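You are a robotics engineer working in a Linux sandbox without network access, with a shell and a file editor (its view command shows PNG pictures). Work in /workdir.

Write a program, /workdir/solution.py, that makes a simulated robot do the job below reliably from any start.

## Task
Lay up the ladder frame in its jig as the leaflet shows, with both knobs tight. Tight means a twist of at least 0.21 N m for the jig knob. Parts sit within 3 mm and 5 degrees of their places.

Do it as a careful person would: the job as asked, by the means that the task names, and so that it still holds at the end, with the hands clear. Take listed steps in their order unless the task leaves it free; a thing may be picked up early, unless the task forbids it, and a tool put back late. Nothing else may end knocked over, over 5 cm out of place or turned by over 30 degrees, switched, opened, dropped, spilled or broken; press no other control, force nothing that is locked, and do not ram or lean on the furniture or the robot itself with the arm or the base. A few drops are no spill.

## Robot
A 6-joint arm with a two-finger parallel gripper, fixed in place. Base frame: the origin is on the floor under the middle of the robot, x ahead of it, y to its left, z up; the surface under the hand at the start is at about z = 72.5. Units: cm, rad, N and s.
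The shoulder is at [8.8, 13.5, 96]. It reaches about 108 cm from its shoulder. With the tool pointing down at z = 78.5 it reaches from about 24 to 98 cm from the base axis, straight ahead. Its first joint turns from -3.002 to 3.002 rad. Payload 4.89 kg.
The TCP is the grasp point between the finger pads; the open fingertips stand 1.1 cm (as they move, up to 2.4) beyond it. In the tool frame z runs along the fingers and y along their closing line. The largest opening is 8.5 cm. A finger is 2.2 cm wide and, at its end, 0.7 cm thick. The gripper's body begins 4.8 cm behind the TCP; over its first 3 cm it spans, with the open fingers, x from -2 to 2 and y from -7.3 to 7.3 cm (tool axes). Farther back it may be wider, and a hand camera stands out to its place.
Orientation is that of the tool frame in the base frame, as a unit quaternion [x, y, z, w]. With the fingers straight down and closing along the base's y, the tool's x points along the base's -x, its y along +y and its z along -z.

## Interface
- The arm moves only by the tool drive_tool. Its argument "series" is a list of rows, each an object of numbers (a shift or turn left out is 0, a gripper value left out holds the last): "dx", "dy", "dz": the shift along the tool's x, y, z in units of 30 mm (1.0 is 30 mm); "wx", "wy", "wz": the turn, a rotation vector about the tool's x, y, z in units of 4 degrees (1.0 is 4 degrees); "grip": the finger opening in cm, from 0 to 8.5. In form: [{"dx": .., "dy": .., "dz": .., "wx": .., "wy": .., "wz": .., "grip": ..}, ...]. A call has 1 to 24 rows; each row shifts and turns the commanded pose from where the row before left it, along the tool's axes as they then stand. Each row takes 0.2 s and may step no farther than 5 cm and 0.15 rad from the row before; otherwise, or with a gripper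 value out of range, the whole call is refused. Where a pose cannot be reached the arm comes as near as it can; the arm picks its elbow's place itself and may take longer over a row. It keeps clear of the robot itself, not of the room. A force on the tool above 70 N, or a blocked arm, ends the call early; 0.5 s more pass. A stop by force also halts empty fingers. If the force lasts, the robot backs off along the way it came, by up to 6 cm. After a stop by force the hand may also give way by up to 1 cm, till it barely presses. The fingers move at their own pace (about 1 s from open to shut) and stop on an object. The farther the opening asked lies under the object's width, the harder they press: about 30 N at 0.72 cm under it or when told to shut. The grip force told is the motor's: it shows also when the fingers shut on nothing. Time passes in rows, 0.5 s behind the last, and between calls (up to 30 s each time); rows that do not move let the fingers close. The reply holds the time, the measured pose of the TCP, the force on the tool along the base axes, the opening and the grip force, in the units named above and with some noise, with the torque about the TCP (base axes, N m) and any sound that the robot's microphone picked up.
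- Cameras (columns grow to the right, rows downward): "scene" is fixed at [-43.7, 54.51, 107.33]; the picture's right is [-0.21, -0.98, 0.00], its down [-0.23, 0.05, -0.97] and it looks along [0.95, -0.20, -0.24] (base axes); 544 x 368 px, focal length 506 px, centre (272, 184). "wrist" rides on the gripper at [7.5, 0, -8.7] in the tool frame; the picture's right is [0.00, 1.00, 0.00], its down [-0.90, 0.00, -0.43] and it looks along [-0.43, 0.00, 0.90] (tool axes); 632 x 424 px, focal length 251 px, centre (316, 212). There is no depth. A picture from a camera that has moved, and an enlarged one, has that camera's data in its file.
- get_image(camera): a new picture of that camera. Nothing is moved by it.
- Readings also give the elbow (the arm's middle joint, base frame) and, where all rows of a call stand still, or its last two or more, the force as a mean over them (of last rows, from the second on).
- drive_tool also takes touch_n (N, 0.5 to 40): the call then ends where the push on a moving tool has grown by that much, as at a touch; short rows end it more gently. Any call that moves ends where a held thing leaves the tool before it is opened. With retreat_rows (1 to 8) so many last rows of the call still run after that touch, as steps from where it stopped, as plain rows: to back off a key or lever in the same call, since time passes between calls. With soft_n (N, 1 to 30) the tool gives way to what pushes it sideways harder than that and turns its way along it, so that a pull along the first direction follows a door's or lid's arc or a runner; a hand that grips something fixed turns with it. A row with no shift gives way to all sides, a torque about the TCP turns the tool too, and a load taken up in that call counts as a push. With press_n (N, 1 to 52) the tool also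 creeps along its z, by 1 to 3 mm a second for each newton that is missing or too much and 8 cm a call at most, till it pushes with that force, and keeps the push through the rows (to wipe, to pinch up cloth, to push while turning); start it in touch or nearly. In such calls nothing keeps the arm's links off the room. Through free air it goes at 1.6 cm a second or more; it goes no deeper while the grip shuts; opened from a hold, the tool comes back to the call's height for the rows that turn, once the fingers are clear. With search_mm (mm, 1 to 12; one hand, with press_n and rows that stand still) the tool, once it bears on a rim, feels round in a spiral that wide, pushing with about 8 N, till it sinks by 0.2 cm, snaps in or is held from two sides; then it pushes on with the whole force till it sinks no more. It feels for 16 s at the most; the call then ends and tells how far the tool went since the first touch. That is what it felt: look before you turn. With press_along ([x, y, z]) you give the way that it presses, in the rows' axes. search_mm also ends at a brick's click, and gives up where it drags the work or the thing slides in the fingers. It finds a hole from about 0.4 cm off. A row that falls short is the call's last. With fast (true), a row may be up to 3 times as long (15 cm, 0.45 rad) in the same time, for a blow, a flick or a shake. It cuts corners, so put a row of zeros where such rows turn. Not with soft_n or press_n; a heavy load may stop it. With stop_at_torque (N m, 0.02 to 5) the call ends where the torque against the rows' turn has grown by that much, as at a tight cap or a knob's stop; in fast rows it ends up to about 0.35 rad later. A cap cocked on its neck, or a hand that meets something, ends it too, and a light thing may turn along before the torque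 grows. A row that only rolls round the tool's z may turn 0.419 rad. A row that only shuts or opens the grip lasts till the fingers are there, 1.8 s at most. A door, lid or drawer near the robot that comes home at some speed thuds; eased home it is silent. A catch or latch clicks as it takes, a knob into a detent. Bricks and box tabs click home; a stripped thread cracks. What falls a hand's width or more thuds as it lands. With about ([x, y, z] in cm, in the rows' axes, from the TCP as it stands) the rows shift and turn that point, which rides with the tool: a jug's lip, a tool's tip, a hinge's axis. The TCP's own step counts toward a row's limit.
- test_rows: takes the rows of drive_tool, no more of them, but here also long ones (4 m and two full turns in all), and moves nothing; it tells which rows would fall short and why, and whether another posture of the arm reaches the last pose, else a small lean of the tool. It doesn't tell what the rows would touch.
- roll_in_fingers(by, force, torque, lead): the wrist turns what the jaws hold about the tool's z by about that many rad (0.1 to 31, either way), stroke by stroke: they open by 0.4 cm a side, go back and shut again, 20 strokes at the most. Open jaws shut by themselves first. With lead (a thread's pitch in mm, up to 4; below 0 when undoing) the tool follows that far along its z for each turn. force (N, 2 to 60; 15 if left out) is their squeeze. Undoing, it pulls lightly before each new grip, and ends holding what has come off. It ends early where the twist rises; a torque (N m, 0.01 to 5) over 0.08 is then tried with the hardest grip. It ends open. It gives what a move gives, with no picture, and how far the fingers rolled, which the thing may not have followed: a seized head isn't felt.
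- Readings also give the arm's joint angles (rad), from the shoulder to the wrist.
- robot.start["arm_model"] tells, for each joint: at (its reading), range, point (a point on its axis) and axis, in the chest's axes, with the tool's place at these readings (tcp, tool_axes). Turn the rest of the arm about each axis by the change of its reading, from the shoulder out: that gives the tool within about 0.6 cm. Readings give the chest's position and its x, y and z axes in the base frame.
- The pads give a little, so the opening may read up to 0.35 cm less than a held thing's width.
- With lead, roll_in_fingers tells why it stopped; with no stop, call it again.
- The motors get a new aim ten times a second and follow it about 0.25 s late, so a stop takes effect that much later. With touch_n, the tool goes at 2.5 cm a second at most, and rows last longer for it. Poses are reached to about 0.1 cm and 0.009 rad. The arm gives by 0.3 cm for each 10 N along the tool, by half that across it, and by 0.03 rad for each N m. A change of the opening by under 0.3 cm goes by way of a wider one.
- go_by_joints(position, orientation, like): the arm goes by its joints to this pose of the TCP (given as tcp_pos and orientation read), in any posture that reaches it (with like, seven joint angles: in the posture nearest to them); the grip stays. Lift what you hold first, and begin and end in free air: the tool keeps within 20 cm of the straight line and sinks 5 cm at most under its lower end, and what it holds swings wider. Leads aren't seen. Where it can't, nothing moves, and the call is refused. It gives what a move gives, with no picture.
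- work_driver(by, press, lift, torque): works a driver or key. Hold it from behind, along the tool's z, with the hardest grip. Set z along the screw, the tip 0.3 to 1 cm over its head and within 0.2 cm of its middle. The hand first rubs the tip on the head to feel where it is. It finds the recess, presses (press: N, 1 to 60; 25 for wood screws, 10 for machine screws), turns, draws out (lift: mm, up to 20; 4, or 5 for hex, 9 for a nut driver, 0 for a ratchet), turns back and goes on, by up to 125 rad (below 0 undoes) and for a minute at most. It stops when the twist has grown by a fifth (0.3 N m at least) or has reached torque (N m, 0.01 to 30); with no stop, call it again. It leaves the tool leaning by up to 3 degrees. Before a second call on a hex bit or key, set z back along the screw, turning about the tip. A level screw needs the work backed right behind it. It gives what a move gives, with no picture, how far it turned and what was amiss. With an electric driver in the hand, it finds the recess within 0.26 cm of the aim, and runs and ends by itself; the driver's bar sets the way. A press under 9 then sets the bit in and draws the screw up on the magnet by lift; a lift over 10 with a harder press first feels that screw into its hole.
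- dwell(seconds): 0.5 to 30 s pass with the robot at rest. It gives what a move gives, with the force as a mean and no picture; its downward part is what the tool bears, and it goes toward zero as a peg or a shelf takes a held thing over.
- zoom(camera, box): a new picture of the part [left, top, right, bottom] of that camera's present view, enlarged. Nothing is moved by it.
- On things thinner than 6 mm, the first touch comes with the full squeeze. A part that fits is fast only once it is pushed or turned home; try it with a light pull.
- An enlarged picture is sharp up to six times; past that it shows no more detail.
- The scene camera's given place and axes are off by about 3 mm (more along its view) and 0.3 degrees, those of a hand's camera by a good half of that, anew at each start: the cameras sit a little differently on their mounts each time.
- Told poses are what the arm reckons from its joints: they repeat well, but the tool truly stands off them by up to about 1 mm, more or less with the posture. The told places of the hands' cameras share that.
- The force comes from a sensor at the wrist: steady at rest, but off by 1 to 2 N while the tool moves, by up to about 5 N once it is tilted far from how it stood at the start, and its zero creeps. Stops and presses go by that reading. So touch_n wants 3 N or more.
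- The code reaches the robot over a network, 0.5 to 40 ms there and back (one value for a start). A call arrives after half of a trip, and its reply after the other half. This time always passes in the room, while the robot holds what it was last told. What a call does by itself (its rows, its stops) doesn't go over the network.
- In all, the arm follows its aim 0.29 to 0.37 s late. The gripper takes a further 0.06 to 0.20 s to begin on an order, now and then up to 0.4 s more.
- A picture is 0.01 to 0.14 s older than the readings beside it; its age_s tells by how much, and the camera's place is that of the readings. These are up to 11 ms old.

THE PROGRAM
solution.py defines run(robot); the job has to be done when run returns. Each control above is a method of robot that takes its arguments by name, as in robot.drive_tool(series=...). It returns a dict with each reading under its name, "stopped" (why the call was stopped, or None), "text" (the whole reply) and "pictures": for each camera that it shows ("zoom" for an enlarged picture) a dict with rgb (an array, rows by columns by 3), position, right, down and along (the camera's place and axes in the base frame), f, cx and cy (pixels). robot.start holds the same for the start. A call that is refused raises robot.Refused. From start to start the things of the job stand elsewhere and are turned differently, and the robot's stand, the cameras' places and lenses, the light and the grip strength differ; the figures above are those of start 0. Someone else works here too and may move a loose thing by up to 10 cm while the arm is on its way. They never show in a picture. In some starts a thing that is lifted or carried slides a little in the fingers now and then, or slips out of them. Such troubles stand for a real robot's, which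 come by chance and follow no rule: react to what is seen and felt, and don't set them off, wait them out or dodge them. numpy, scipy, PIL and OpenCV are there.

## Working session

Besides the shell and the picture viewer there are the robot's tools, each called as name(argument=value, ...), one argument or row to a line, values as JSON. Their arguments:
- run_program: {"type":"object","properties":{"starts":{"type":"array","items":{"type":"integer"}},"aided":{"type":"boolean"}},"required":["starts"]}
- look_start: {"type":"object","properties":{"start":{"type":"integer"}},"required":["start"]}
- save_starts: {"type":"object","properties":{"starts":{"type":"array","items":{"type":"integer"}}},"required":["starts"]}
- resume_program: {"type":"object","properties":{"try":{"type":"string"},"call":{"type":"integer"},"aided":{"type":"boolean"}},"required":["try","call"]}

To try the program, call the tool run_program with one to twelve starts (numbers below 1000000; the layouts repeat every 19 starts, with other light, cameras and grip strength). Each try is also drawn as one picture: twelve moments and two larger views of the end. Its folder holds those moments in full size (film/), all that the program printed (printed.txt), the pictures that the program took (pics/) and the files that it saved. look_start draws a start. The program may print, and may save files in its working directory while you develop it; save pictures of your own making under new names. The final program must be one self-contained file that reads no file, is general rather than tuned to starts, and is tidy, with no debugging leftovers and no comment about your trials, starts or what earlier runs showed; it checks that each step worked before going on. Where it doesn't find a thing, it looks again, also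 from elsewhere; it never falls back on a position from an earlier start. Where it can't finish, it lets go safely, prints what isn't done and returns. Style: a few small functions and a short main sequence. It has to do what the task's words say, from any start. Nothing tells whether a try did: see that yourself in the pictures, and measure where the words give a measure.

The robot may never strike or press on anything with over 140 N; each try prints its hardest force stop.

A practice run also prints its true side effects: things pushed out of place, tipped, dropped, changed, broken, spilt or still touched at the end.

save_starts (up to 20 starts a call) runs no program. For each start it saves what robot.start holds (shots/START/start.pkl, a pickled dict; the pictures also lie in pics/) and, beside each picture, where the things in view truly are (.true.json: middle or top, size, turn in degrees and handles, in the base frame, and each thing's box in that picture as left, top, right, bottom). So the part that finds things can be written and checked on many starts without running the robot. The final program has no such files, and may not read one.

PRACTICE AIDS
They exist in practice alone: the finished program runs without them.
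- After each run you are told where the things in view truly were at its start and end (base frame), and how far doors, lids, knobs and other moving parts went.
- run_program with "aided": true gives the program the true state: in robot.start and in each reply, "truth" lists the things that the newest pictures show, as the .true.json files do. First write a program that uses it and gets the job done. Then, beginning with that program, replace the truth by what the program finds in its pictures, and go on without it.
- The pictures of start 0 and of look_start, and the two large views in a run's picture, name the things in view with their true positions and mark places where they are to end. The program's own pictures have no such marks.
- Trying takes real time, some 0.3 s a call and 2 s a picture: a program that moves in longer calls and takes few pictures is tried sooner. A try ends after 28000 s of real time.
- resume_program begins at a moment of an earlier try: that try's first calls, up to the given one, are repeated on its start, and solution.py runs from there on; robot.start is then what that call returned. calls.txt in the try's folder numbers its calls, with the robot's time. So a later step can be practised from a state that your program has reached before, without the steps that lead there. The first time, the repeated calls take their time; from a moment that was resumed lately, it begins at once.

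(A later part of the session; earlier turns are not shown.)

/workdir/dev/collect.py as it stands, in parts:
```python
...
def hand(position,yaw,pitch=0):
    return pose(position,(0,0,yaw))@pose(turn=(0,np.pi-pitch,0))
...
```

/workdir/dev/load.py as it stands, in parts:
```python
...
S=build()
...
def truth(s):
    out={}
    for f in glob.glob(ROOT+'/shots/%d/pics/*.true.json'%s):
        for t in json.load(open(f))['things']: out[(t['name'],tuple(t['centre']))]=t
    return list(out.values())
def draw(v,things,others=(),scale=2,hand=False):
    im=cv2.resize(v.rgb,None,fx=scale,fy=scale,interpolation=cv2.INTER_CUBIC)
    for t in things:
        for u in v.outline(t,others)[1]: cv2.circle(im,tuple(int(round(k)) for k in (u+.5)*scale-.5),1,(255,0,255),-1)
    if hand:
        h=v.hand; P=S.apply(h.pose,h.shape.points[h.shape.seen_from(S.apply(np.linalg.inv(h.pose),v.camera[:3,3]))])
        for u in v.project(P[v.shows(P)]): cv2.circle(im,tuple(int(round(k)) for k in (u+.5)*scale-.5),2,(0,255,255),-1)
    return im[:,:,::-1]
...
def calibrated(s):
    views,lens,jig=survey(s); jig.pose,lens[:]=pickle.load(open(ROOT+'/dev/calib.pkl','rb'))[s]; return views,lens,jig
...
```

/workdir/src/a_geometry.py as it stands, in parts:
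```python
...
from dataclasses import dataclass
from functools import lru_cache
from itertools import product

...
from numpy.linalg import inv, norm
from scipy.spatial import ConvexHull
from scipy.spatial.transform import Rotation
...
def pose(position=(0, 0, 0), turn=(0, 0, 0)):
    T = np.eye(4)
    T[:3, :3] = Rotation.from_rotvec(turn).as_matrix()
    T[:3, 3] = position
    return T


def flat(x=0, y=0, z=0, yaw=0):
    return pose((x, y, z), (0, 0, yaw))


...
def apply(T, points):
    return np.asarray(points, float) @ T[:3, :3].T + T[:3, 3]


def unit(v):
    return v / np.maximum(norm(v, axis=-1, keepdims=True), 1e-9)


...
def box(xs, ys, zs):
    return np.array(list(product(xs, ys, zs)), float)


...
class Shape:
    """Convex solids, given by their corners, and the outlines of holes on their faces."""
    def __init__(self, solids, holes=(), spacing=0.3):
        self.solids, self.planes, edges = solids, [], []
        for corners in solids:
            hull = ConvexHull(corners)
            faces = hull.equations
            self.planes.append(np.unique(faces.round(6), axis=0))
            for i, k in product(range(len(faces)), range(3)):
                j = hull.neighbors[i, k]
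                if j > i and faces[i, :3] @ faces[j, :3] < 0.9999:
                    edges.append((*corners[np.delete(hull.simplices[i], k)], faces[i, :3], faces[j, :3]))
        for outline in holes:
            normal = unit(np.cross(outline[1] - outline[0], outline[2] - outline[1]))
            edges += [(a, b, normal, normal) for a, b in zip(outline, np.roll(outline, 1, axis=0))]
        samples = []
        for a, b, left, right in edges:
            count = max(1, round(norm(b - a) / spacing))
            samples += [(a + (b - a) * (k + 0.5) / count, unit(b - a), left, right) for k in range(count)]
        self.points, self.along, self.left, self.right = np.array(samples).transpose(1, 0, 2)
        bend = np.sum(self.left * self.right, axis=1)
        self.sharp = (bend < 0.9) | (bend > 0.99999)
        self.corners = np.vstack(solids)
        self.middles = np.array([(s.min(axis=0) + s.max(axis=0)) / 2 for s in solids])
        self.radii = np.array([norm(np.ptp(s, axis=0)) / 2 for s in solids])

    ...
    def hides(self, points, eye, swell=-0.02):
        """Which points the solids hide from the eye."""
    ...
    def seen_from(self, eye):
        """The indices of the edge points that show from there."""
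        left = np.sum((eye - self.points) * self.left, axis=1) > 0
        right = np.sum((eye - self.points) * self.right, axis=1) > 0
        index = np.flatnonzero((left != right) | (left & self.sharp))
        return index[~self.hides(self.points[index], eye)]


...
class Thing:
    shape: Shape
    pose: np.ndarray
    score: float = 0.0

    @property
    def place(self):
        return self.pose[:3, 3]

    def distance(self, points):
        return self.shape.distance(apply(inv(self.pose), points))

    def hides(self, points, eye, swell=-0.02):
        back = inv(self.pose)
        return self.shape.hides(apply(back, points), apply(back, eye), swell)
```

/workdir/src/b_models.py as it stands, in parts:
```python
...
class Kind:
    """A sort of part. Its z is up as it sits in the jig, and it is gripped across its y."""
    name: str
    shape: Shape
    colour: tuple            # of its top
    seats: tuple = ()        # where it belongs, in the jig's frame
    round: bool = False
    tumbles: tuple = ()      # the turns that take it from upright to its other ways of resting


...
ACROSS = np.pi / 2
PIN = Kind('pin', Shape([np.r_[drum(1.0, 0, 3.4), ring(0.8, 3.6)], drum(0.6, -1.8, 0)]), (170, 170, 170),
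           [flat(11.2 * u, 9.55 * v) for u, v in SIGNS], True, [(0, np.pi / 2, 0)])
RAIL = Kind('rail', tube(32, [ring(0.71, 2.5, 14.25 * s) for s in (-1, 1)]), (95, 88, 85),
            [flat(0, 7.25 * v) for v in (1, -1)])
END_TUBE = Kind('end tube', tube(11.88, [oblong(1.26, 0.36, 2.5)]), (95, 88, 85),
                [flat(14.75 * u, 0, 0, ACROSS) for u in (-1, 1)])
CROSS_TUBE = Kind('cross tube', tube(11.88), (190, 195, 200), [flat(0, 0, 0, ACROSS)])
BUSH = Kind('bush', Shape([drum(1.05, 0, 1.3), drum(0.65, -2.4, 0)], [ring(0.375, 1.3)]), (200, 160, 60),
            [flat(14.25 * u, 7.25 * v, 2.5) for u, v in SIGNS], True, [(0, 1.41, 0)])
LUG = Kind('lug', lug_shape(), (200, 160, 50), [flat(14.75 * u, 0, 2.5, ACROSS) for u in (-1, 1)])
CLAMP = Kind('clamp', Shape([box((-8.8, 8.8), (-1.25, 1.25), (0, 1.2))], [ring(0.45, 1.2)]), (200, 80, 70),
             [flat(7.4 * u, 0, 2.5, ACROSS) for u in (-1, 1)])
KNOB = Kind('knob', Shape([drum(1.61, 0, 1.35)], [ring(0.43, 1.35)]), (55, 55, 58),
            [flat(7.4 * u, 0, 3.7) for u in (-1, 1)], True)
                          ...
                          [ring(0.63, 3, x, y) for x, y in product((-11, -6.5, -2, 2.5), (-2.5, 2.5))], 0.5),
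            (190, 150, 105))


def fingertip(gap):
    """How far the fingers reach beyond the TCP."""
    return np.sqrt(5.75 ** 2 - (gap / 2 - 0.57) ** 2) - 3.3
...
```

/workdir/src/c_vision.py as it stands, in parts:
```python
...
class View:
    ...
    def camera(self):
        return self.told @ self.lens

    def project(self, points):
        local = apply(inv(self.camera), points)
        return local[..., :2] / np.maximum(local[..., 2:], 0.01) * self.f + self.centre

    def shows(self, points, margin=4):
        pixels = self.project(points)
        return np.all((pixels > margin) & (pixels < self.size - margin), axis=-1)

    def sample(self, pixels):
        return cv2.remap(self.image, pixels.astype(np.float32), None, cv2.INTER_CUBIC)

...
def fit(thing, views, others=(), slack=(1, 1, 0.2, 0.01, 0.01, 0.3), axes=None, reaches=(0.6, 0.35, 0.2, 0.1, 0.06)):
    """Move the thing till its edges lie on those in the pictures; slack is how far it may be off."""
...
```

View /tmp/m.png

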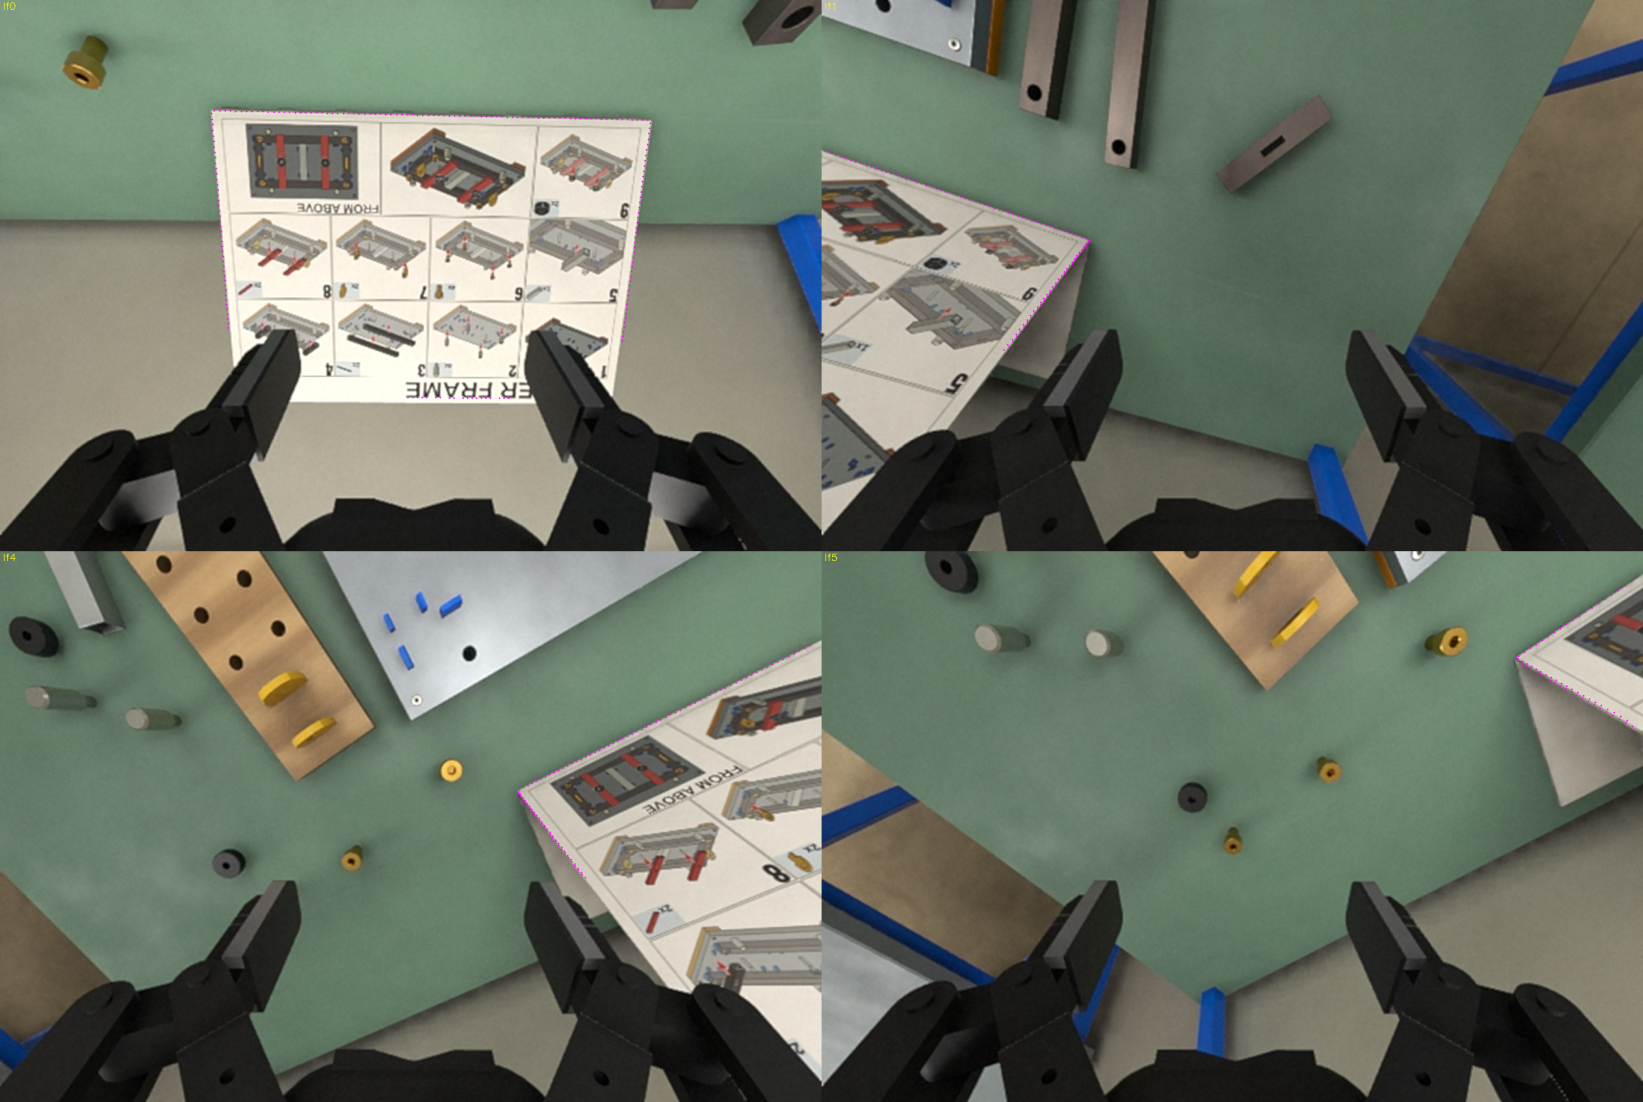

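```bash
cd /workdir && python - <<'EOF'
s=open('src/b_models.py').read()
s=s.replace('''            (190, 150, 105))
''','''            (190, 150, 105))
LEAFLET = Kind('leaflet', Shape([np.array([(x, y, z) for x in (-21, 21)
                                           for y, z in ((0, 0), (0, 0.45), (14.3, 26.5), (17, 0))])], spacing=0.5),
               (190, 190, 185))
''')
open('src/b_models.py','w').write(s)
s=open('src/a_geometry.py').read()
s=s.replace('''    pose: np.ndarray
    score''','''    pose: np.ndarray
    kind: object = None
    score''')
s=s.replace("from scipy.spatial import","from scipy import fft\nfrom scipy.spatial import")
open('src/a_geometry.py','w').write(s)
EOF
cat > src/d_detect.py <<'EOF'


# ---------------------------------------------------------------- finding things

class Chart:
    """An area of the bench as the views show it from above, at any height."""
    CELL = 0.2

    def __init__(self, views, frame, size):
        self.views, self.levels = views, {}
        self.cells = [fft.next_fast_len(int(side / self.CELL)) for side in size]
        self.frame = frame @ flat(*(-self.CELL / 2 * np.array(self.cells)))

    def level(self, z):
        """The spectrum of the edges' doubled directions at that height, averaged over the views."""
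        z = round(z * 4) / 4
        if z not in self.levels:
            edges, cover = 0, 0.05
            for view in self.views:
                local = (inv(view.camera) @ self.frame @ flat(z=z))[:3, [0, 1, 3]] * (self.CELL, self.CELL, 1)
                warp = np.array([[view.f, 0, view.centre[0]], [0, view.f, view.centre[1]], [0, 0, 1]]) @ local
                image, weight = (cv2.warpPerspective(layer, warp, self.cells, flags=cv2.INTER_LINEAR
                                                     | cv2.WARP_INVERSE_MAP) for layer in (view.image, view.worth))
                gx, gy = cv2.Sobel(image, -1, 1, 0), cv2.Sobel(image, -1, 0, 1)
                xx, yy, xy = (cv2.transform(term, np.ones((1, 3))) for term in (gx * gx, gy * gy, gx * gy))
                weight = np.maximum(weight, 0)
                edges, cover = edges + (xx - yy + 2j * xy) * (weight / (xx + yy + 12)), cover + weight
            self.levels[z] = fft.fft2((edges / cover).astype(np.complex64))
        return self.levels[z]

    def guesses(self, kind, rest, count):
        """The poses at which the outline of a part that rests this way matches best."""
        shape = kind.shape
        index = shape.seen_from(apply(inv(rest), (0, 0, 1000)))
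        points, along = apply(rest, shape.points[index]), shape.along[index] @ rest[:3, :3].T
        height = points[:, 2].min() if kind is LEAFLET else np.median(points[:, 2])
        keep = abs(points[:, 2] - height) < 1.2
        points, along = points[keep, :2] @ (1, 1j) / self.CELL, along[keep, :2] @ (1, 1j)
        upright = rest[2, 2] > 0.9
        span = np.pi if upright and kind is not LEAFLET else 2 * np.pi
        turns = 1 if upright and kind.round else int(span * abs(points).max() / 3) + 1
        best, yaws = np.zeros((2, *self.cells[::-1]), np.float32)
        for yaw in np.arange(turns) * span / turns:
            spin, stamp = np.exp(1j * yaw), np.zeros(self.cells[::-1], np.complex64)
            at = points * spin
            np.add.at(stamp, (at.imag.round().astype(int), at.real.round().astype(int)), -(along * spin) ** 2)
            match = fft.ifft2(self.level(height) * fft.fft2(stamp).conj()).real / len(points)
            yaws[match > best] = yaw
            best = np.maximum(best, match)
        rows, columns = np.nonzero((best == cv2.dilate(best, np.ones((9, 9)))) & (best > 0.12))
        order = np.argsort(-best[rows, columns])[:count]
        return [Thing(shape, self.frame @ flat(c * self.CELL, r * self.CELL, 0, yaws[r, c]) @ rest, kind, best[r, c])
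                for r, c in zip(rows[order], columns[order])]


def resting(kind, height):
    """The poses in which the part may rest on a surface at that height."""
    poses = [pose(turn=turn) for turn in [(0, 0, 0), *kind.tumbles]]
    return [flat(z=height - apply(T, kind.shape.corners)[:, 2].min()) @ T for T in poses]


def best_views(thing, views, count=5):
    return sorted(views, key=lambda view: -view.merit(thing.place))[:count]


def colour(thing, views, others=()):
    """The median colour just inside the upper edges of the thing."""
    shape, samples = thing.shape, [np.zeros((0, 3))]
    points = apply(thing.pose, shape.points)
    points = points[(shape.left @ thing.pose[2, :3] > 0.6) | (shape.right @ thing.pose[2, :3] > 0.6)]
    points[:, :2] += 0.25 * unit(points[:, :2].mean(axis=0) - points[:, :2])
    for view in views:
        shown = points[view.shows(points) & ~view.hand.hides(points, view.camera[:3, 3])]
        if len(shown):
            samples.append(view.sample(view.project(shown)[None])[0] ** 2)
    return np.median(np.vstack(samples), axis=0)
EOF
python - <<'EOF'
s=open('/workdir/src/c_vision.py').read()
s=s.replace('''    def project(self, points):''','''    @cached_property
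    def worth(self):
        """How much each pixel tells of the bench: nothing where the hand is, little at a slant."""
        pixels = np.stack(np.meshgrid(*(np.arange(2, side, 4) for side in self.size)), axis=-1)
        rays = unit(np.dstack([(pixels - self.centre) / self.f, np.ones(pixels.shape[:2])]) @ self.camera[:3, :3].T)
        eye = self.camera[:3, 3]
        free = ~self.hand.hides(eye + 30 * rays.reshape(-1, 3), eye, 0.25).reshape(rays.shape[:2])
        worth = (free * np.maximum(-rays[..., 2], 0) ** 4).astype(np.float32)
        return cv2.resize(cv2.erode(worth, np.ones((3, 3)), borderValue=0), self.size)

    def merit(self, point):
        """How well the view shows that point."""
        if not self.shows(point):
            return 0
        column, row = self.project(point).astype(int)
        return np.sqrt(self.worth[row, column]) * self.f / norm(point - self.camera[:3, 3])

    def project(self, points):''')
open('/workdir/src/c_vision.py','w').write(s)
s=open('/workdir/src/a_geometry.py').read()
s=s.replace("import lru_cache","import cached_property, lru_cache")
open('/workdir/src/a_geometry.py','w').write(s)
EOF
cat >> dev/load.py <<'EOF'
NAMES={'jig pin':'pin','flanged bush':'bush','side rail':'rail','slotted end tube':'end tube'}
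def centre(t):
    c=t.shape.corners; return S.apply(t.pose,(c.min(0)+c.max(0))/2)
def truedist(t,tr):
    d=[np.linalg.norm(centre(t)-x['centre']) for x in tr if t.kind.name in x['name'].replace('slotted ','')]
    return min(d) if d else -1
EOF
cat > /tmp/t4.py <<'EOF'
import sys,time,pickle; sys.path.insert(0,'/workdir/dev')
from load import *
for s in map(int,sys.argv[1:]):
    views,lens,jig=calibrated(s); tr=truth(s); views=views[::2]
    if s==0: print({x['name'] for x in tr})
    ch=S.Chart(views,jig.pose@S.flat(-2,8,-3.6),(132,76))
    for k in (S.LEAFLET,S.RACK)+S.PARTS:
        t=time.time()
        for h in ([0.6] if k is S.LUG else [0,1.2] if k is S.PIN else [0]):
            for rest in S.resting(k,h):
                g=ch.guesses(k,rest,len(k.seats)+4); line=''
                for x in g:
                    a=x.score; bv=S.best_views(x,views); S.fit(x,bv,[jig],slack=(1,1,.4,.01,.01,.2)); line+=' %.2f/%.2f(%.1f)'%(a,x.score,truedist(x,tr))
                print(k.name,h,line,'%.1fs'%(time.time()-t))
EOF
python /tmp/t4.py 0 8
```

```text
{'bridge clamp', 'slotted end tube', 'flanged bush', 'side rail', 'jig pin', 'lifting lug'}
leaflet 0  0.41/0.25(-1.0) 0.41/0.24(-1.0) 0.41/0.28(-1.0) 0.41/0.33(-1.0) 1.2s
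rack 0  0.92/0.96(-1.0) 0.64/0.77(-1.0) 0.63/0.73(-1.0) 0.46/0.62(-1.0) 0.6s
pin 0  0.79/0.82(0.1) 0.78/0.82(0.1) 0.62/0.43(49.3) 0.42/0.38(21.6) 0.42/0.36(65.6) 0.38/0.38(47.8) 0.38/0.31(63.4) 0.38/0.41(23.1) 0.4s
pin 0  0.24/0.33(16.1) 0.24/0.38(15.4) 0.23/0.40(16.8) 0.22/0.38(6.2) 0.22/0.36(5.6) 0.22/0.41(7.4) 0.22/0.38(7.1) 0.22/0.30(8.3) 0.9s
pin 1.2  0.87/0.75(0.1) 0.83/0.79(0.1) 0.52/0.39(48.7) 0.44/0.29(20.8) 0.39/0.35(64.5) 0.38/0.82(0.1) 0.37/0.35(6.9) 0.37/0.39(43.9) 1.2s
pin 1.2  0.27/0.37(17.1) 0.26/0.33(39.9) 0.26/0.36(8.1) 0.24/0.33(25.9) 0.23/0.37(33.4) 0.23/0.36(20.1) 0.22/0.40(15.6) 0.22/0.40(9.5) 1.7s
rail 0  0.79/0.92(0.1) 0.78/0.91(0.1) 0.56/0.71(2.3) 0.55/0.73(2.4) 0.53/0.71(2.3) 0.52/0.65(4.2) 0.6s
end tube 0  0.74/0.79(78.0) 0.66/0.88(0.1) 0.60/0.85(0.1) 0.59/0.73(14.5) 0.58/0.74(10.6) 0.57/0.67(10.8) 0.3s
cross tube 0  0.90/0.87(-1.0) 0.71/0.80(-1.0) 0.70/0.81(-1.0) 0.69/0.75(-1.0) 0.68/0.81(-1.0) 0.3s
bush 0  0.81/0.80(0.1) 0.79/0.84(0.1) 0.71/0.77(0.1) 0.49/0.48(11.2) 0.48/0.47(10.7) 0.48/0.46(29.8) 0.46/0.47(32.6) 0.37/0.49(36.3) 0.4s
bush 0  0.28/0.29(4.6) 0.28/0.29(39.5) 0.27/0.39(20.2) 0.26/0.35(17.1) 0.25/0.37(13.4) 0.25/0.38(6.8) 0.25/0.34(18.4) 0.24/0.68(54.0) 0.7s
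lug 0.6  0.27/0.14(74.3) 0.25/0.37(30.7) 0.22/0.12(77.6) 0.21/0.70(0.0) 0.19/0.12(80.0) 0.19/0.18(80.3) 0.4s
clamp 0  0.78/0.90(0.1) 0.61/0.81(0.0) 0.46/0.67(2.5) 0.45/0.64(2.9) 0.43/0.67(1.9) 0.38/0.47(16.5) 0.4s
knob 0  0.66/0.92(-1.0) 0.62/0.91(-1.0) 0.56/0.53(-1.0) 0.32/0.40(-1.0) 0.28/0.37(-1.0) 0.27/0.28(-1.0) 0.1s
leaflet 0  0.48/0.83(-1.0) 0.47/0.75(-1.0) 0.47/0.94(-1.0) 0.47/0.78(-1.0) 1.3s
rack 0  0.93/0.96(-1.0) 0.65/0.78(-1.0) 0.63/0.69(-1.0) 0.48/0.64(-1.0) 0.6s
pin 0  0.82/0.82(0.1) 0.77/0.80(0.1) 0.43/0.38(41.1) 0.42/0.78(18.4) 0.42/0.50(18.4) 0.41/0.66(27.0) 0.39/0.44(6.6) 0.38/0.32(65.4) 0.4s
pin 0  0.25/0.40(20.1) 0.24/0.39(19.7) 0.23/0.34(17.3) 0.23/0.39(4.8) 0.23/0.41(25.6) 0.22/0.33(3.5) 0.22/0.30(10.9) 0.22/0.36(25.0) 0.9s
pin 1.2  0.77/0.76(0.0) 0.52/0.43(39.9) 0.41/0.80(0.1) 0.39/0.31(64.5) 0.38/0.39(32.4) 0.35/0.82(0.1) 0.35/0.34(33.7) 0.33/0.29(38.9) 1.2s
pin 1.2  0.25/0.43(25.1) 0.25/0.33(24.4) 0.24/0.36(42.0) 0.24/0.36(37.5) 0.23/0.54(24.3) 0.23/0.37(23.9) 0.22/0.39(30.7) 0.21/0.33(24.6) 1.7s
rail 0  0.81/0.92(0.0) 0.67/0.91(0.1) 0.55/0.72(2.4) 0.55/0.76(2.4) 0.49/0.77(1.3) 0.49/0.74(2.4) 0.6s
end tube 0  0.72/0.80(90.8) 0.70/0.88(0.1) 0.64/0.84(0.1) 0.59/0.73(12.0) 0.59/0.69(13.6) 0.57/0.65(15.4) 0.3s
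cross tube 0  0.87/0.88(-1.0) 0.71/0.81(-1.0) 0.71/0.76(-1.0) 0.69/0.88(-1.0) 0.68/0.74(-1.0) 0.2s
bush 0  0.86/0.87(0.0) 0.83/0.85(0.1) 0.83/0.82(0.1) 0.80/0.83(0.1) 0.49/0.49(23.6) 0.47/0.47(7.1) 0.46/0.47(28.2) 0.44/0.50(16.8) 0.4s
bush 0  0.31/0.60(30.4) 0.27/0.36(30.7) 0.27/0.30(36.9) 0.27/0.38(32.8) 0.26/0.42(32.3) 0.26/0.29(21.4) 0.26/0.39(15.4) 0.25/0.39(7.7) 0.7s
lug 0.6  0.29/0.39(22.2) 0.23/0.70(0.0) 0.22/0.35(22.7) 0.21/0.68(0.0) 0.21/0.36(23.4) 0.20/0.37(21.5) 0.4s
clamp 0  0.83/0.91(0.1) 0.82/0.89(0.0) 0.48/0.63(4.1) 0.39/0.54(18.0) 0.38/0.49(18.9) 0.37/0.56(25.6) 0.4s
knob 0  0.64/0.87(-1.0) 0.58/0.93(-1.0) 0.57/0.51(-1.0) 0.52/0.56(-1.0) 0.25/0.26(-1.0) 0.23/0.41(-1.0) 0.1s
```

```bash
cd /workdir && cat > /tmp/t5.py <<'EOF'
import sys,time,pickle; sys.path.insert(0,'/workdir/dev')
from load import *
st={}
for s in range(19):
    views,lens,jig=calibrated(s); tr=truth(s); views=views[::2]
    ch=S.Chart(views,jig.pose@S.flat(-2,8,-3.6),(132,76))
    bench=np.median(np.vstack([(lambda p:p[(p[:,1]>p[:,0]*1.12)&(p[:,1]>p[:,2]*1.02)])(v.rgb[:300:4,::4].reshape(-1,3).astype(float)) for v in views]),axis=0)
    st.setdefault('bench',[]).append(np.r_[np.log(bench[0]/bench[1]),np.log(bench[2]/bench[1]),np.log(bench[1]/128)])
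    for k in (S.RACK,)+S.PARTS:
        g=ch.guesses(k,S.resting(k,0.6 if k is S.LUG else 0)[0],8 if k.name in('pin','bush','lug','end tube') else max(1,len(k.seats)))
        for x in g:
            bv=S.best_views(x,views); S.fit(x,bv,[jig],slack=(1,1,.4,.01,.01,.2))
            if truedist(x,tr)<0.3:
                c=S.colour(x,bv[:3])/bench+1e-3; st.setdefault(k.name,[]).append(np.r_[np.log(c[0]/c[1]),np.log(c[2]/c[1]),np.log(c[1])])
for k,v in st.items(): print(k,len(v),'\n',np.percentile(v,[0,10,50,90,100],axis=0).T.round(2))
EOF
python /tmp/t5.py 2>&1 | grep -v Warn
```

```text
bench 19 
 [[-0.24 -0.23 -0.19 -0.14 -0.12]
 [-0.26 -0.24 -0.2  -0.17 -0.13]
 [-0.3  -0.25 -0.08  0.06  0.1 ]]
rack 19 
 [[ 0.37  0.37  0.39  0.4   0.41]
 [-0.15 -0.14 -0.13 -0.1  -0.08]
 [-0.03 -0.    0.02  0.09  0.14]]
pin 65 
 [[ 0.13  0.2   0.21  0.22  0.26]
 [ 0.02  0.06  0.09  0.11  0.19]
 [-0.08  0.13  0.32  0.56  0.81]]
rail 38 
 [[ 0.19  0.21  0.23  0.25  0.27]
 [ 0.04  0.05  0.06  0.07  0.08]
 [-0.41 -0.37 -0.3  -0.24 -0.04]]
end tube 38 
 [[ 0.2   0.22  0.25  0.27  0.28]
 [ 0.03  0.05  0.07  0.08  0.1 ]
 [-0.54 -0.5  -0.34 -0.21  0.04]]
cross tube 19 
 [[0.15 0.15 0.17 0.19 0.2 ]
 [0.11 0.12 0.13 0.14 0.16]
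 [0.2  0.35 0.4  0.52 0.67]]
bush 73 
 [[ 0.27  0.38  0.44  0.48  0.67]
 [-1.12 -0.82 -0.65 -0.55 -0.25]
 [-0.53 -0.35 -0.02  0.2   0.49]]
lug 30 
 [[ 0.34  0.39  0.41  0.42  0.43]
 [-1.06 -0.98 -0.93 -0.83 -0.79]
 [ 0.23  0.25  0.33  0.37  0.41]]
clamp 38 
 [[ 0.73  0.75  0.79  0.85  0.88]
 [ 0.01  0.03  0.03  0.06  0.07]
 [-0.43 -0.37 -0.31 -0.26 -0.22]]
knob 38 
 [[ 0.01  0.11  0.17  0.25  1.13]
 [-0.1  -0.03  0.05  0.09  0.14]
 [-1.94 -1.68 -1.31 -1.04 -0.78]]
```

```bash
cd /workdir && python - <<'EOF'
s=open('src/b_models.py').read()
for a,b in [("(170, 170, 170)","(0.2, 0.08, 0.3)"),("(95, 88, 85)","(0.22, 0.06, -0.3)"),("(190, 195, 200)","(0.17, 0.12, 0.4)"),("(200, 160, 60)","(0.42, -0.55, 0)"),("(200, 160, 50)","(0.4, -0.75, 0.2)"),("(200, 80, 70)","(0.73, 0.03, -0.3)"),("(55, 55, 58)","(0.16, 0.08, -1.0)"),("(190, 150, 105)","(0.37, -0.12, 0)"),("(190, 190, 185)","(0.2, 0.1, 0.3)")]:
    assert a in s; s=s.replace(a,b)
s=s.replace("    colour: tuple            # of its top\n","    tint: tuple              # its colour against the bench's: logarithms of red/green, blue/green and green\n")
s=s.replace("    round: bool = False\n","    round: bool = False\n")
open('src/b_models.py','w').write(s)
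s=open('src/a_geometry.py').read()
s=s.replace('''            samples += [(a + (b - a) * (k + 0.5) / count, unit(b - a), left, right) for k in range(count)]
        self.points, self.along, self.left, self.right''','''            samples += [(a + (b - a) * (k + 0.5) / count, (b - a) / count, left, right) for k in range(count)]
        self.points, self.along, self.left, self.right''')
s=s.replace('''    def distance(self, points):
        return self.shape''','''    def gap_to(self, other):
        """About how far the two are apart; below zero they overlap."""
        return min(b.distance(apply(a.pose, a.shape.skin)).min() for a, b in ((self, other), (other, self)))

    def distance(self, points):
        return self.shape''')
s=s.replace('''        self.radii =''','''        self.skin = np.r_[self.points[self.sharp], self.middles]
        self.radii =''')
open('src/a_geometry.py','w').write(s)
EOF
cat > src/d_detect.py <<'EOF'


# ---------------------------------------------------------------- finding things

def tint_of(rooted):
    red, green, blue = np.moveaxis(np.log(rooted ** 2 + 8), -1, 0)
    return np.stack([red - green, blue - green, green], axis=-1)


def likeness(tint, kind):
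    spread = np.array([0.12, 0.1, 0.4]) + 0.25 * np.abs(kind.tint)
    return np.exp(-0.5 * np.sum(((tint - kind.tint) / spread) ** 2, axis=-1))


def resting(kind, height):
    """The poses in which the part may rest on a surface at that height."""
    poses = [pose(turn=turn) for turn in [(0, 0, 0), *kind.tumbles]]
    return [flat(z=height - apply(T, kind.shape.corners)[:, 2].min()) @ T for T in poses]


def best_views(thing, views, count=5):
    return sorted(views, key=lambda view: -view.merit(thing.place))[:count]


class Chart:
    """An area of the bench as the views show it from above, at any height."""
    CELL = 0.2

    def __init__(self, views, frame, size, screens):
        self.views, self.screens, self.levels = views, screens, {}
        self.cells = [fft.next_fast_len(int(side / self.CELL)) for side in size]
        self.frame = frame @ flat(*(-self.CELL / 2 * np.array(self.cells)))
        tints = np.vstack([tint_of(view.image[:300:4, ::4]).reshape(-1, 3) for view in views])
        self.bench = np.median(tints[(tints[:, 0] < -0.08) & (tints[:, 1] < -0.02)], axis=0)

    def overhead(self, view, z):
        """The view laid on the level z, and how much each cell of it is worth."""
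        local = (inv(view.camera) @ self.frame @ flat(z=z))[:3, [0, 1, 3]] * (self.CELL, self.CELL, 1)
        warp = np.array([[view.f, 0, view.centre[0]], [0, view.f, view.centre[1]], [0, 0, 1]]) @ local
        image, worth = (cv2.warpPerspective(layer, warp, self.cells, flags=cv2.INTER_LINEAR | cv2.WARP_INVERSE_MAP)
                        for layer in (view.image, view.worth))
        shown = (worth[2::5, 2::5] > 0).astype(np.float32)
        rows, columns = np.nonzero(shown)
        points = apply(self.frame, np.c_[(5 * np.c_[columns, rows] + 2) * self.CELL, np.full(len(rows), z)])
        for screen in self.screens:
            shown[rows, columns] *= ~screen.hides(points, view.camera[:3, 3], -0.3)
        return image, worth * cv2.resize(shown, self.cells)

    def level(self, z):
        """The spectrum of the edges' doubled directions, and the tints, averaged over the views."""
        z = round(z * 4) / 4
        if z not in self.levels:
            edges, colours, cover = 0, 0, 0
            for view in self.views:
                image, worth = self.overhead(view, z)
                gx, gy = cv2.Sobel(image, -1, 1, 0), cv2.Sobel(image, -1, 0, 1)
                xx, yy, xy = (cv2.transform(term, np.ones((1, 3))) for term in (gx * gx, gy * gy, gx * gy))
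                edges = edges + (xx - yy + 2j * xy) * (worth / (xx + yy + 12))
                colours, cover = colours + image * worth[..., None], cover + worth
            self.levels[z] = fft.fft2(edges / (cover + 0.1)), tint_of(colours / (cover[..., None] + 1e-6)) - self.bench
        return self.levels[z]

    def stamp(self, points, weights):
        """The spectrum with which a pattern of weighted points is matched."""
        stamp, cells = np.zeros(self.cells[::-1], np.complex64), np.round(points / self.CELL)
        np.add.at(stamp, (cells.imag.astype(int) % len(stamp), cells.real.astype(int) % len(stamp.T)), weights)
        return fft.fft2(stamp).conj() / np.float32(abs(weights).sum())

    def guesses(self, kind, rest):
        """The poses, best first, at which outline and colour match a part that rests this way."""
        shape, eye = kind.shape, apply(inv(rest), (0, 0, 1000))
        index = shape.seen_from(eye)
        points, along = apply(rest, shape.points[index]), (shape.along[index] @ rest[:2, :3].T) @ (1, 1j)
        height = points[:, 2].min() if kind is LEAFLET else np.average(points[:, 2], weights=abs(along))
        keep = (abs(points[:, 2] - height) < 1.2) & (abs(along) > 0.01)
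        outline, along = points[keep, :2] @ (1, 1j), along[keep]
        grid = box(*(np.arange(side.min(), side.max(), self.CELL) for side in points.T[:2]), [-1])
        inside = grid[shape.hides(apply(inv(rest), grid), eye, -0.12), :2] @ (1, 1j)
        upright = rest[2, 2] > 0.9
        span = np.pi if upright and kind is not LEAFLET else 2 * np.pi
        turns = 1 if upright and kind.round else int(span * abs(outline).max() / 0.7) + 8
        edges, tints = self.level(height)
        colours = fft.fft2(likeness(tints, kind).astype(np.float32))
        best, yaws = np.zeros((2, *self.cells[::-1]), np.float32)
        for yaw in np.arange(turns) * span / turns:
            spin = np.exp(1j * yaw)
            by_edges = fft.ifft2(edges * self.stamp(outline * spin, -(along * spin) ** 2 / abs(along))).real
            match = by_edges * (0.2 + fft.ifft2(colours * self.stamp(inside * spin, np.ones(len(inside)))).real)
            yaws[match > best] = yaw
            best = np.maximum(best, match)
        rows, columns = np.nonzero((best == cv2.dilate(best, np.ones((7, 7)))) & (best > 0.05))
        for r, c in sorted(zip(rows, columns), key=lambda cell: -best[cell])[:40]:
            yield Thing(shape, self.frame @ flat(c * self.CELL, r * self.CELL, 0, yaws[r, c]) @ rest, kind, best[r, c])

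    def tint(self, thing, views, others):
        """The thing's median tint just inside its outlines."""
        samples = [np.zeros((1, 3))]
        for view in views:
            pixels = view.outline(thing, others)[1]
            if len(pixels):
                samples.append(tint_of(view.sample(0.75 * pixels[None] + 0.25 * pixels.mean(axis=0)))[0] - self.bench)
        return np.median(np.vstack(samples), axis=0)

    def find(self, kind, count, known, heights=(0,)):
        """Up to so many things of the kind that are none of the known ones."""
        def is_new(thing, others):
            return all(thing.gap_to(other) > -0.45 for other in others)

        candidates, found = [], []
        reaches = (3, 2, 1.2, 0.6, 0.3) if kind is LEAFLET else (0.6, 0.35, 0.2, 0.1)
        for rest in (rest for height in heights for rest in resting(kind, height)):
            for thing in islice((guess for guess in self.guesses(kind, rest) if is_new(guess, known)), count + 3):
                views, thing.guess = best_views(thing, self.views), thing.score
                fit(thing, views, known, (2, 2, 0.3, 0.02, 0.02, 0.2), reaches=reaches)
                thing.edge, thing.tint = thing.score, self.tint(thing, views, known)
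                thing.score *= 0.6 + 0.4 * likeness(thing.tint, kind)
                candidates.append(thing)
        for thing in sorted(candidates, key=lambda thing: -thing.score):
            if is_new(thing, known + found):
                found.append(thing)
        return found
EOF
sed -i 's/from itertools import product/from itertools import islice, product/' src/a_geometry.py
cat > /tmp/t4.py <<'EOF'
import sys,time,pickle; sys.path.insert(0,'/workdir/dev')
from load import *
cv2.setNumThreads(1)
for s in map(int,sys.argv[1:]):
    views,lens,jig=calibrated(s); tr=truth(s); views=views[::2]; known=[jig]; t=time.time(); line=''
    for group in ((S.LEAFLET,S.RACK),(S.RAIL,S.CLAMP,S.CROSS_TUBE,S.END_TUBE,S.LUG,S.KNOB,S.BUSH,S.PIN)):
        ch=S.Chart(views,jig.pose@S.flat(-2,8,-3.6),(132,76),list(known))
        for k in group:
            n=max(1,len(k.seats))
            g=ch.find(k,n,known,[0.6] if k is S.LUG else [0,1.2] if k is S.PIN else [0])
            line+=' | '+k.name[:5]+' '+' '.join('%.2f%s%s'%(x.score,'L'*int(x.pose[2,2]<.8),'!' if truedist(x,tr)>0.25 else '') for x in g[:n])+' ('+' '.join('%.2f%s'%(x.score,'*' if 0<=truedist(x,tr)<0.5 else '') for x in g[n:n+1])+')'
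            known+=g[:n]
    print(s,'%.0fs'%(time.time()-t),line,flush=True)
    pickle.dump([(x.kind.name if x.kind else 'jig',x.pose) for x in known],open('/workdir/dev/found%d.pkl'%s,'wb'))
EOF
export OMP_NUM_THREADS=1 OPENBLAS_NUM_THREADS=1; python /tmp/t4.py 0 8 9 & python /tmp/t4.py 4 15 12; wait
```

```text
4 9s  | leafl 0.96 () | rack 0.91 () | rail 0.92 0.88 () | clamp 0.85 0.84 (0.29) | cross 0.90 (0.60) | end t 0.82 0.82 (0.43) | lug 0.25! 0.20! (0.16) | knob 0.87 0.86 (0.19) | bush 0.83 0.76 0.34L! 0.30! (0.28) | pin 0.69 0.64 0.45L 0.33L! (0.32)
0 9s  | leafl 0.95 () | rack 0.93 () | rail 0.91 0.89 () | clamp 0.81 0.77 (0.70) | cross 0.87 (0.59) | end t 0.84 0.81 (0.57) | lug 0.34! 0.11! (0.10) | knob 0.90 0.89 (0.20) | bush 0.76 0.67 0.62 0.47L (0.25) | pin 0.77 0.75 0.71 0.69 (0.31)
15 9s  | leafl 0.95 (0.66) | rack 0.92 () | rail 0.91 0.90 () | clamp 0.90 0.89 (0.45) | cross 0.75 (0.61) | end t 0.87 0.81 (0.48) | lug 0.21! 0.20! (0.18) | knob 0.91 0.87 (0.21) | bush 0.86 0.76 0.74 0.50L (0.28) | pin 0.80 0.71 0.59 0.56 (0.36)
8 10s  | leafl 0.91 () | rack 0.94 () | rail 0.91 0.89 () | clamp 0.86 0.81 (0.24) | cross 0.88 (0.62) | end t 0.83 0.82 (0.38) | lug 0.26! 0.22! (0.19) | knob 0.89 0.85 (0.25) | bush 0.83 0.74 0.67 0.66 (0.43) | pin 0.75 0.72 0.66 0.50L! (0.36)
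12 9s  | leafl 0.95 () | rack 0.95 () | rail 0.93 0.92 () | clamp 0.89 0.89 (0.62) | cross 0.84 (0.63) | end t 0.86 0.84 (0.49) | lug 0.24! 0.15! (0.14) | knob 0.89 0.87 (0.27) | bush 0.73 0.70 0.69 0.68 (0.32) | pin 0.81 0.74 0.74 0.60 (0.39)
9 9s  | leafl 0.93 () | rack 0.94 () | rail 0.91 0.89 () | clamp 0.87 0.84 (0.32) | cross 0.83 (0.58) | end t 0.81 0.81 (0.44) | lug 0.15! 0.14! (0.09) | knob 0.89 0.87 (0.25) | bush 0.81 0.76 0.45L 0.25L! () | pin 0.79 0.77 0.71 0.67 (0.33)
```

```bash
cd /workdir && python - <<'EOF'
s=open('src/a_geometry.py').read()
s=s.replace('''        self.skin = np.r_[self.points[self.sharp], self.middles]
''','''        self.skin = np.r_[self.points, self.middles[:1]]
''')
s=s.replace('''        self.corners = np.vstack(solids)
''','''        self.corners = np.vstack(solids)
''')
s=s.replace('''        self.skin = np.r_[self.points, self.middles[:1]]
''','''        body = (self.points @ self.planes[0][:, :3].T + self.planes[0][:, 3]).max(axis=1) < 0.01
        self.skin = np.r_[self.points[self.sharp & body], self.middles[:1]]
''')
open('src/a_geometry.py','w').write(s)
EOF
cat > /tmp/t6.py <<'EOF'
import sys,time,pickle; sys.path.insert(0,'/workdir/dev')
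from load import *
rows=[]
for s in map(int,sys.argv[1:]):
    views,lens,jig=calibrated(s); tr=truth(s); K={k.name:k for k in S.PARTS+(S.RACK,S.LEAFLET)}
    F=[S.Thing(K[n].shape,p,K[n]) for n,p in pickle.load(open('/workdir/dev/found%d.pkl'%s,'rb'))[1:]]
    for x in tr:
        if 'lug' in x['name']: continue
        d=min(np.linalg.norm(centre(t)-x['centre']) for t in F if t.kind.name in x['name'])
        if d>0.25:
            c=np.array(x['centre']); print(s,x['name'],S.apply(np.linalg.inv(jig.pose),c),x['tilt'],round(d,2)); row=[]
            for v in sorted(views[::2],key=lambda v:-v.merit(c))[:6]:
                im=draw(v,F,scale=4); p=(v.project(c)*4).astype(int); im=np.pad(im,((120,120),(120,120),(0,0)))
                row.append(im[p[1]:p[1]+240,p[0]:p[0]+240] if v.merit(c)>0 else np.zeros((240,240,3),np.uint8))
            rows.append(np.hstack(row))
cv2.imwrite('/tmp/m.png',np.vstack(rows))
EOF
python /tmp/t6.py 4 8 9
```

```text
4 jig pin [ 39.233 -12.433  -0.896] 0 17.7
4 flanged bush [ -5.527 -13.234  -1.738] 0 25.52
4 flanged bush [ 43.831 -16.885  -1.8  ] 0 6.17
8 jig pin [20.159  2.231 -2.544] 90 0.26
9 flanged bush [ 45.782 -11.14   -1.786] 0 17.46
```

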